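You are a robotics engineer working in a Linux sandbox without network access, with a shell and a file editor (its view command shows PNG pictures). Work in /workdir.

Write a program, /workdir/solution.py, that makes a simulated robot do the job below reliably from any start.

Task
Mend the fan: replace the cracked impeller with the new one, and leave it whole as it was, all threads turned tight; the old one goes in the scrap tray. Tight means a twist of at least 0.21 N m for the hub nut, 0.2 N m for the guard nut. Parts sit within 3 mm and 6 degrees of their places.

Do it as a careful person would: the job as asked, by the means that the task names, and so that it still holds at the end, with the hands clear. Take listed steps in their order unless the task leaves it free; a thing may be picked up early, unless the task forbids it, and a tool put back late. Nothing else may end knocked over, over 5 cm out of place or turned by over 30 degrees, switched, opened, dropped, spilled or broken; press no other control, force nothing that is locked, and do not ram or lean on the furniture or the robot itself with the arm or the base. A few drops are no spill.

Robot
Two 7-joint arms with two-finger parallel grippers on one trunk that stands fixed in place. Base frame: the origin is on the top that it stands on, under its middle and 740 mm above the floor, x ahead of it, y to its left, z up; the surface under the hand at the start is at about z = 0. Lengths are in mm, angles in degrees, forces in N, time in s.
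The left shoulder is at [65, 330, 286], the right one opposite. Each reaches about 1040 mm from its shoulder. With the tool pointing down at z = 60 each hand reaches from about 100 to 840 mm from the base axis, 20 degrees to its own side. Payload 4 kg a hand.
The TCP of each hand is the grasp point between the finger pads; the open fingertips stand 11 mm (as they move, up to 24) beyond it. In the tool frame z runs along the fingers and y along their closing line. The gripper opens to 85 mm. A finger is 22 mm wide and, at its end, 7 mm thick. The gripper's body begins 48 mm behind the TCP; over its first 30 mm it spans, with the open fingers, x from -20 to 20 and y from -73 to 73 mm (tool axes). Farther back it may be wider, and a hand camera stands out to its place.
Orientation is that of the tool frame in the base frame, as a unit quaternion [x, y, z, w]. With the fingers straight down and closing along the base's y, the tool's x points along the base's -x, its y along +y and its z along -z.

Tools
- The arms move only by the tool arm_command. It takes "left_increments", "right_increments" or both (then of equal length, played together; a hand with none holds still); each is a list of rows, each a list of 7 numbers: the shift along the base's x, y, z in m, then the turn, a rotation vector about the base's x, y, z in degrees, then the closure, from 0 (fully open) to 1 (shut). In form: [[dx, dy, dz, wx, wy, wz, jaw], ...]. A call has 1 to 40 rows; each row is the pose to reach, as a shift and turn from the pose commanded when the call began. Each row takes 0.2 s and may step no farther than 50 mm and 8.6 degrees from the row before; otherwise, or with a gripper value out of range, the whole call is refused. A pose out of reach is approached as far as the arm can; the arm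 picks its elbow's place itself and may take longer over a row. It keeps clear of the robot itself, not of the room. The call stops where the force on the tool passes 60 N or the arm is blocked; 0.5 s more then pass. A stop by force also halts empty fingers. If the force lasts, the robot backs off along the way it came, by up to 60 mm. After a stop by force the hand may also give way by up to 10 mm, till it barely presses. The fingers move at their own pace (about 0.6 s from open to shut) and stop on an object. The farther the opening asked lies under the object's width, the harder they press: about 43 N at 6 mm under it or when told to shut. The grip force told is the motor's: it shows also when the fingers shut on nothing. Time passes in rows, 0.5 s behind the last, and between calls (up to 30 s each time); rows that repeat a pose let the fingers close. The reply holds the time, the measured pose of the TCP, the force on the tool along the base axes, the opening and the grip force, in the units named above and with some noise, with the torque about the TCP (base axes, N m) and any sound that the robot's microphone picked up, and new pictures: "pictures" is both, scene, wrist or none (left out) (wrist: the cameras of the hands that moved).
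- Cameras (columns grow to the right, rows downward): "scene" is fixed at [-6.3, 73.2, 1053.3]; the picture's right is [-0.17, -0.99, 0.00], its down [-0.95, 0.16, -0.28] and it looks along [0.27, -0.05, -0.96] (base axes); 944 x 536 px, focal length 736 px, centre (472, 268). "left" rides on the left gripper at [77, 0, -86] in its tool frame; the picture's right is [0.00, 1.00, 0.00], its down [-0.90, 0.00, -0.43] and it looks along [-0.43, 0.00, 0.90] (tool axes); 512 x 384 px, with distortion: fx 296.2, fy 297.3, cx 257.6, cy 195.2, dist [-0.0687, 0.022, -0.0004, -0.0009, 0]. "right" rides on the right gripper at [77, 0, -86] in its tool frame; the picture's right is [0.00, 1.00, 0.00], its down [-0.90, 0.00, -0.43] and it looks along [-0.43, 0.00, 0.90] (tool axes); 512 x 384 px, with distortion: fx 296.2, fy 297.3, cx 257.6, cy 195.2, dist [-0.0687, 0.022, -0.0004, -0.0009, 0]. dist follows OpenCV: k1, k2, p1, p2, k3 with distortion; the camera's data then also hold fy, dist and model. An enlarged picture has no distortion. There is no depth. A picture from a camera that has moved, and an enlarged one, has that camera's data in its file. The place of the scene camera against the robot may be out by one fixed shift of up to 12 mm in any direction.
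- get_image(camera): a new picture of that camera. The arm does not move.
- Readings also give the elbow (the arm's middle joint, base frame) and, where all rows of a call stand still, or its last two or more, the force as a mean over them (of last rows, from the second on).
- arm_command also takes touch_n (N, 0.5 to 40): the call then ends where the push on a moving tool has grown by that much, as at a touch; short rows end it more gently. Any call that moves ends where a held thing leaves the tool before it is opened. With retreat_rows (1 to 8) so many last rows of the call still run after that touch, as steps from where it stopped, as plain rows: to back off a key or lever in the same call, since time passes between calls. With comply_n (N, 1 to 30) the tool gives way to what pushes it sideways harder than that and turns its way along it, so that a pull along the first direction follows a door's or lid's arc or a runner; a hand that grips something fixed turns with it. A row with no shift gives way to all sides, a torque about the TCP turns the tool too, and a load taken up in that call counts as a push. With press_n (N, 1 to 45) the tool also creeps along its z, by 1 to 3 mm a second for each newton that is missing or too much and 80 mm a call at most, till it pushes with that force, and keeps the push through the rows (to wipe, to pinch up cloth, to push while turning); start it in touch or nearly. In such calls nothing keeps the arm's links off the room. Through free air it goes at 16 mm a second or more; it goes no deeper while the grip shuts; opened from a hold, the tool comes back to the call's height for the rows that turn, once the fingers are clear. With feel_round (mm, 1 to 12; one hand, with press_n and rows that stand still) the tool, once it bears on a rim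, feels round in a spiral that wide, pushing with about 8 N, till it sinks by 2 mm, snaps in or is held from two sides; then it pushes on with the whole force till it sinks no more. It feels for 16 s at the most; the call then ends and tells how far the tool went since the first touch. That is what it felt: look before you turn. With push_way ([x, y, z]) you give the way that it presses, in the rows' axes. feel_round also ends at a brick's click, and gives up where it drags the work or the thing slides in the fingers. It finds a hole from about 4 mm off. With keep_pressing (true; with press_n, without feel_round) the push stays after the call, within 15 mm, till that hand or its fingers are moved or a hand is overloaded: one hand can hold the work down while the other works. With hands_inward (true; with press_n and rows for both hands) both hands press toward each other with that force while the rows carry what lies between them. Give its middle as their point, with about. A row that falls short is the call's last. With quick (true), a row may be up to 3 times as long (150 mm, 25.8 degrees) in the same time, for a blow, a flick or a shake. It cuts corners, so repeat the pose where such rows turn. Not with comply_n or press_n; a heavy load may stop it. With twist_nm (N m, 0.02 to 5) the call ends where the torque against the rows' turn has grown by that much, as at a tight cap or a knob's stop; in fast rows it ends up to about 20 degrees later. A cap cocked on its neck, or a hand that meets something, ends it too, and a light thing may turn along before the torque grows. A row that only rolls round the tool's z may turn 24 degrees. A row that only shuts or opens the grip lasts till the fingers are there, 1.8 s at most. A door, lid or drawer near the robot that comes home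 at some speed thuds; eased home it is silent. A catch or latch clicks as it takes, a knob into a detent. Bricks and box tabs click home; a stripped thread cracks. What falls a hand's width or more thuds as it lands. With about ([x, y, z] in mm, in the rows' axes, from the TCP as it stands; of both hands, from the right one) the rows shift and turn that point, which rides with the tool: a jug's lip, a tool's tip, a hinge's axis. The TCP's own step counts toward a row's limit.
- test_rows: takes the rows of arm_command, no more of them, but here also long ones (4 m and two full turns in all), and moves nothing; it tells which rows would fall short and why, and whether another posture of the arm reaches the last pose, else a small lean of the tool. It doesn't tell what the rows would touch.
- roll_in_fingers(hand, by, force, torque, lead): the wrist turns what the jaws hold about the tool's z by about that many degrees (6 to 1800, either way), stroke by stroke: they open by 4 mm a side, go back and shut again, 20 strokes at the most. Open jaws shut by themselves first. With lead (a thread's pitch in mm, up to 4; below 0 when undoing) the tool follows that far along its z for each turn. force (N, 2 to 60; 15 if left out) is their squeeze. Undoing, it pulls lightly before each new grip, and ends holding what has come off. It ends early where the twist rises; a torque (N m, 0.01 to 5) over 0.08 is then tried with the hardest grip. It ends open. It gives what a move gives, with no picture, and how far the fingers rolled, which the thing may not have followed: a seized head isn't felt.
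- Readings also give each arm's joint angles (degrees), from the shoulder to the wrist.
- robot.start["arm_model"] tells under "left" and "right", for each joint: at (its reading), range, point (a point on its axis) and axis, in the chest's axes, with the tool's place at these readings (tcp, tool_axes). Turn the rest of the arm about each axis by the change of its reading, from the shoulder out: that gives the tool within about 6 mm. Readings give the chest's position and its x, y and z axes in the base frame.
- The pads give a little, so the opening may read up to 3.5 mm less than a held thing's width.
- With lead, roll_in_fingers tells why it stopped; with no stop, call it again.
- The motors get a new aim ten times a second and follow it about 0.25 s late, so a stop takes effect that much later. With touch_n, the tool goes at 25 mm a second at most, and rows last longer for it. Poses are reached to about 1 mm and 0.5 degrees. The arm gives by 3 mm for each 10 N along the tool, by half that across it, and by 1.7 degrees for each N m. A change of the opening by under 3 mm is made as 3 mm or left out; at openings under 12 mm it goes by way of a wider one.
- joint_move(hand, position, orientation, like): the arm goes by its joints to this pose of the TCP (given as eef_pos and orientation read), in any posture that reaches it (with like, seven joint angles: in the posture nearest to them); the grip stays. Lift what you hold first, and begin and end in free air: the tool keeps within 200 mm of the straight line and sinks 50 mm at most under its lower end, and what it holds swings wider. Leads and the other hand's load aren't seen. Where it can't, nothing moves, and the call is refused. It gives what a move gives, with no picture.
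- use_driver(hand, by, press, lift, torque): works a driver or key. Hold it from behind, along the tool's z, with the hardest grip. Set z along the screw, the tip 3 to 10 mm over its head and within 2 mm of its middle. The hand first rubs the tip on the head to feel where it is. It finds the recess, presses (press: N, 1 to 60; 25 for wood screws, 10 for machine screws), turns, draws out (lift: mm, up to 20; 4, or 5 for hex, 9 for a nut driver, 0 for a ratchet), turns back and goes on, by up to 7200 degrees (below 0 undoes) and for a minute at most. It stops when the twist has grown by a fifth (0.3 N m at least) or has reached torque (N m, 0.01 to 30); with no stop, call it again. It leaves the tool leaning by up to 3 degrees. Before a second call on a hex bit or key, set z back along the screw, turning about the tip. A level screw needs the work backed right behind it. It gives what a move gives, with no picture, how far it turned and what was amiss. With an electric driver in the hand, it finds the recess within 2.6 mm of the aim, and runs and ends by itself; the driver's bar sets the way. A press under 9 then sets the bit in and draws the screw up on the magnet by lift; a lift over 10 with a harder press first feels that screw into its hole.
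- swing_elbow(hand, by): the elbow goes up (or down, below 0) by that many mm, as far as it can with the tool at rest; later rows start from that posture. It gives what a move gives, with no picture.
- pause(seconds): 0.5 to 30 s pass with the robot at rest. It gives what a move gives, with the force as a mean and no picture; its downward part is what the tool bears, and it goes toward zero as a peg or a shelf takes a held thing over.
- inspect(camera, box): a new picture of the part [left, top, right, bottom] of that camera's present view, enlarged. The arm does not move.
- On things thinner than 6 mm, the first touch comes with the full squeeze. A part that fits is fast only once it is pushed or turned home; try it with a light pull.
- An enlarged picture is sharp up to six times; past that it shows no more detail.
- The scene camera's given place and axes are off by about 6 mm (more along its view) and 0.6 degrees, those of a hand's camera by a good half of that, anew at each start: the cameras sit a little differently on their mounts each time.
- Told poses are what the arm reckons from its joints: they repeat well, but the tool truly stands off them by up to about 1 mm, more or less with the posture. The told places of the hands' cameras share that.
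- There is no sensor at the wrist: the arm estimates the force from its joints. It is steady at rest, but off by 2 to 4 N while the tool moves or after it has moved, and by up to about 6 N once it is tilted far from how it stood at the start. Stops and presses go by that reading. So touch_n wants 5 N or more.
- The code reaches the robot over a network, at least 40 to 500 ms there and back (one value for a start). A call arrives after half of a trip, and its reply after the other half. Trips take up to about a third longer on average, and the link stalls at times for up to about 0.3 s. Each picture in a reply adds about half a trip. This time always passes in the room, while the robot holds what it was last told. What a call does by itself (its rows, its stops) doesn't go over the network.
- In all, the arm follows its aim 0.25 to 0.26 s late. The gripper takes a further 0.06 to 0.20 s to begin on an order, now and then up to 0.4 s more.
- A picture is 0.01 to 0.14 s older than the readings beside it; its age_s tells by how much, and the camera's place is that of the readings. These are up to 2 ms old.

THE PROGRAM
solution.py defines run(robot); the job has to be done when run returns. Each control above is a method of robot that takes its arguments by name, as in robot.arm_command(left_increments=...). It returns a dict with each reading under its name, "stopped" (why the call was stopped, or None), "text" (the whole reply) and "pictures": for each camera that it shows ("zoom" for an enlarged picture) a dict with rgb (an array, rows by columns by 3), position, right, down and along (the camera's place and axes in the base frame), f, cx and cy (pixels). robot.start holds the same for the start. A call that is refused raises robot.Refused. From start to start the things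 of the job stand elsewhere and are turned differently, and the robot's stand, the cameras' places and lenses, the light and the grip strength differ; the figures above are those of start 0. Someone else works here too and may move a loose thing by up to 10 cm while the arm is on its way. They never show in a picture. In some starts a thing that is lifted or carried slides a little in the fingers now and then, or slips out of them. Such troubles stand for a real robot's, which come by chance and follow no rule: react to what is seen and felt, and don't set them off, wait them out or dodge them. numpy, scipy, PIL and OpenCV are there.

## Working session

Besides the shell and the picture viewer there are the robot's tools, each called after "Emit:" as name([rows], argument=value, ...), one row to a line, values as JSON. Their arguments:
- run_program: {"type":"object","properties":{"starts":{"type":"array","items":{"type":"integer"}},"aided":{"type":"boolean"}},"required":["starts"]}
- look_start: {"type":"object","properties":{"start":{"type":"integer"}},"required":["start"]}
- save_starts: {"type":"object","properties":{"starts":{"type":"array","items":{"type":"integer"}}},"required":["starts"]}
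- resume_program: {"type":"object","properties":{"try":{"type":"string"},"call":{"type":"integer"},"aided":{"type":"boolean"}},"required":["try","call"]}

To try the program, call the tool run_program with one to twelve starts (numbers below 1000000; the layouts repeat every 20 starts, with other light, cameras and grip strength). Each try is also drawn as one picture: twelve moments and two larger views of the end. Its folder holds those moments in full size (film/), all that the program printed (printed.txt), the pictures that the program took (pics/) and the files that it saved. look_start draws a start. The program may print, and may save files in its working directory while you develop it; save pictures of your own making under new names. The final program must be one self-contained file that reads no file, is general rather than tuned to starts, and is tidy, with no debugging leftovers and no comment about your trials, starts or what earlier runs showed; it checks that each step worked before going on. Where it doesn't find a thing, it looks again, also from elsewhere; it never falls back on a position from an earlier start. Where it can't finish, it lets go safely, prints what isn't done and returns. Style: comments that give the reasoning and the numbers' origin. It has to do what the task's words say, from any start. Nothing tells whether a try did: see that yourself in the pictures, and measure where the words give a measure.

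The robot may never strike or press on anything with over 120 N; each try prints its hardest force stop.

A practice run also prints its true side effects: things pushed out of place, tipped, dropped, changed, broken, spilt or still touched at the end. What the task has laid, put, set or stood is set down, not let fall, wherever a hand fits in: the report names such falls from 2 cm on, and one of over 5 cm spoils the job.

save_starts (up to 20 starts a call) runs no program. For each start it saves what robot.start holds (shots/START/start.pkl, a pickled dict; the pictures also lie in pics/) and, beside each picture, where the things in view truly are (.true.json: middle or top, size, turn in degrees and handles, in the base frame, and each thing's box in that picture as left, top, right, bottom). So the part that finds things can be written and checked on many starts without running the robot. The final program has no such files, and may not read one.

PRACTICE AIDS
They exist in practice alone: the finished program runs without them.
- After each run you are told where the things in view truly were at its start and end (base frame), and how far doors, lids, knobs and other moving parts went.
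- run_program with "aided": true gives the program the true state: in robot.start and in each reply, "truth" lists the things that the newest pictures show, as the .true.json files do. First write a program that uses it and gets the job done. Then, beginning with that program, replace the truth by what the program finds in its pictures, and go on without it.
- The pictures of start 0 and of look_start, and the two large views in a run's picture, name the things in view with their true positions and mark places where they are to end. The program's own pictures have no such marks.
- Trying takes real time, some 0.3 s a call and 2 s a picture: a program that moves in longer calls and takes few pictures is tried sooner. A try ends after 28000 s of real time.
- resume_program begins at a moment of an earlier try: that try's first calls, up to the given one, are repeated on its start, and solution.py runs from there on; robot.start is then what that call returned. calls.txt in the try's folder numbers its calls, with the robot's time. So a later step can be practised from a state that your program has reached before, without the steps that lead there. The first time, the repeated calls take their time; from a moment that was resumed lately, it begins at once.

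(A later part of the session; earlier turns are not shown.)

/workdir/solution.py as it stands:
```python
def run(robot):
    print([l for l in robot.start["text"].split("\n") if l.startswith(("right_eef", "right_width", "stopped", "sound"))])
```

View /workdir/tmp/m1.png

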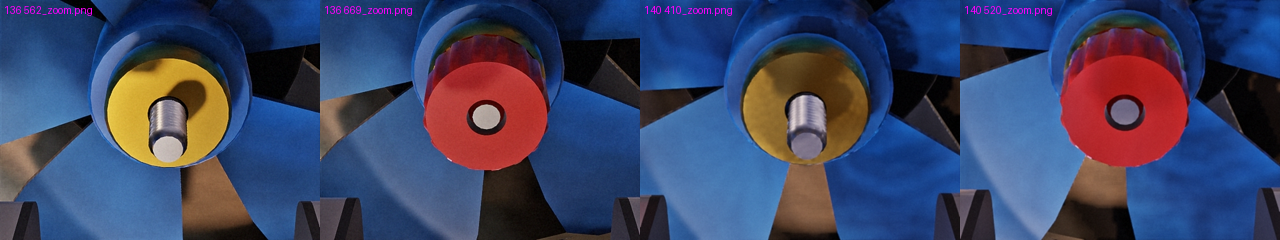

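Emit:
resume_program(try="028_start7139", call=476)

```text
start 7139: the program ran to its end; ended at 855 s after 0 calls; force stops 0; side effects: none; picture: runs/029_start7139/film.png
truly, at the start (base frame, mm): new impeller middle [369.0, -281.0, 14.0], turned 170.0 degrees; clamp collar middle [325.0, -20.0, 67.0], turned -90.0 degrees; fan guard middle [325.0, -20.0, 111.0], turned -90.0 degrees; hub nut middle [325.0, -20.0, 79.0], turned -90.0 degrees; guard nut middle [325.0, 80.0, 113.0], turned -90.0 degrees; guard nut middle [325.0, -120.0, 113.0], turned -90.0 degrees; cracked impeller middle [325.0, -22.0, 48.0], turned -90.0 degrees; fan scrap top [243.0, 247.0, 4.0], turned -93.0 degrees; freezer fan leaflet middle [622.0, -57.0, 133.0], turned -89.0 degrees; scrap tray middle [243.0, 247.0, 14.0], turned -93.0 degrees; round punch middle [414.0, 433.0, 21.0], turned -90.0 degrees; square punch middle [476.0, 433.0, 21.0], turned -90.0 degrees; round mould middle [330.0, 418.0, 10.0], turned -78.0 degrees; square mould middle [250.0, 418.0, 10.0], turned -78.0 degrees; square punch middle [414.0, 495.0, 21.0], turned -90.0 degrees; round punch middle [476.0, 495.0, 21.0], turned -90.0 degrees
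truly, at the end (base frame, mm): 
['right_eef_pos: [329.6, -353.9, 171.0]', 'right_width: 0.0', 'stopped in row 5 (right hand): the held thing left the tool; the commanded pose is now the measured one']
```

Emit:
resume_program(try="028_start12144", call=365)

```text
start 12144: the program ran to its end; ended at 678 s after 0 calls; force stops 0; side effects: none; picture: runs/030_start12144/film.png
truly, at the start (base frame, mm): new impeller middle [194.0, -154.0, 14.0], turned -158.0 degrees; clamp collar middle [325.0, 80.0, 67.0], turned -90.0 degrees; fan guard middle [325.0, 80.0, 111.0], turned -90.0 degrees; hub nut middle [325.0, 80.0, 79.0], turned -90.0 degrees; guard nut middle [325.0, 180.0, 113.0], turned -90.0 degrees; guard nut middle [325.0, -20.0, 113.0], turned -90.0 degrees; cracked impeller middle [325.0, 78.0, 48.0], turned -90.0 degrees; fan scrap top [345.0, 325.0, 4.0], turned -98.0 degrees; freezer fan leaflet middle [590.0, -41.0, 133.0], turned -81.0 degrees; scrap tray middle [345.0, 325.0, 14.0], turned -98.0 degrees; round punch middle [414.0, 533.0, 21.0], turned -90.0 degrees; square punch middle [476.0, 533.0, 21.0], turned -90.0 degrees; round mould middle [330.0, 518.0, 10.0], turned -78.0 degrees
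truly, at the end (base frame, mm): new impeller middle [325.0, 78.0, 48.0], turned -88.0 degrees; clamp collar middle [526.0, -402.0, 5.0], turned -128.0 degrees; fan guard middle [365.0, -380.0, 11.0], turned -96.0 degrees; hub nut middle [384.0, -200.0, 8.0], turned -139.0 degrees; guard nut middle [325.0, -220.0, 8.0], turned 170.0 degrees; guard nut middle [345.0, -140.0, 8.0], turned -162.0 degrees; cracked impeller middle [343.0, 323.0, 18.0], turned -80.0 degrees; fan scrap top [345.0, 325.0, 4.0], turned -98.0 degrees; freezer fan leaflet middle [590.0, -41.0, 133.0], turned -81.0 degrees; round mould middle [249.0, 595.0, 10.0], turned -99.0 degrees; square mould middle [249.0, 673.0, 10.0], turned -84.0 degrees
['right_eef_pos: [524.5, -400.0, 167.6]', 'right_width: 0.0', 'stopped in row 6 (right hand): the held thing left the tool; the commanded pose is now the measured one']
```

Emit:
resume_program(try="028_start13145", call=575)

```text
start 13145: the program ran to its end; ended at 1141 s after 0 calls; force stops 0; side effects: none; picture: runs/031_start13145/film.png
truly, at the start (base frame, mm): new impeller middle [384.0, -245.0, 14.0], turned 173.0 degrees; clamp collar middle [325.0, -20.0, 67.0], turned -90.0 degrees; fan guard middle [325.0, -20.0, 111.0], turned -90.0 degrees; hub nut middle [325.0, -20.0, 79.0], turned -90.0 degrees; guard nut middle [325.0, 80.0, 113.0], turned -90.0 degrees; guard nut middle [325.0, -120.0, 113.0], turned -90.0 degrees; cracked impeller middle [325.0, -22.0, 48.0], turned -90.0 degrees; fan scrap top [337.0, 254.0, 4.0], turned -97.0 degrees; freezer fan leaflet middle [621.0, -61.0, 133.0], turned -91.0 degrees; scrap tray middle [337.0, 254.0, 14.0], turned -97.0 degrees
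truly, at the end (base frame, mm): new impeller middle [323.0, -20.0, 48.0], turned -164.0 degrees; clamp collar middle [325.0, -20.0, 67.0], turned -88.0 degrees; fan guard middle [325.0, -20.0, 111.0], turned -90.0 degrees; hub nut middle [325.0, -20.0, 80.0], turned -146.0 degrees; guard nut middle [325.0, 80.0, 113.0], turned -177.0 degrees; guard nut middle [280.0, -343.0, 8.0], turned 159.0 degrees; cracked impeller middle [338.0, 251.0, 18.0], turned -75.0 degrees; fan scrap top [337.0, 254.0, 4.0], turned -97.0 degrees; freezer fan leaflet middle [621.0, -61.0, 133.0], turned -91.0 degrees; thumb nut middle [245.0, 668.0, 8.0], turned -90.0 degrees; square mould middle [249.0, 573.0, 10.0], turned -84.0 degrees
['right_eef_pos: [345.4, -359.8, 27.7]', 'right_width: 0.0']
```

```bash
cd /workdir; cp tmp/final_v2.py solution.py; python3 -m py_compile solution.py && md5sum solution.py runs/028_start4136/solution.py; tail -12 solution.py
```

```text
d1177169e9f91d125ade694cf3c0e4db  solution.py
d1177169e9f91d125ade694cf3c0e4db  runs/028_start4136/solution.py


def run(robot):
    job = Job(robot)
    try:
        job.mend()
    except (Stuck, robot.Refused) as reason:
        print(f"The fan isn't mended: {reason}.")
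        for part in job.parts:
            print(f"The {part.name} is {part.state.value}.")
    finally:
        job.stand_clear()
```

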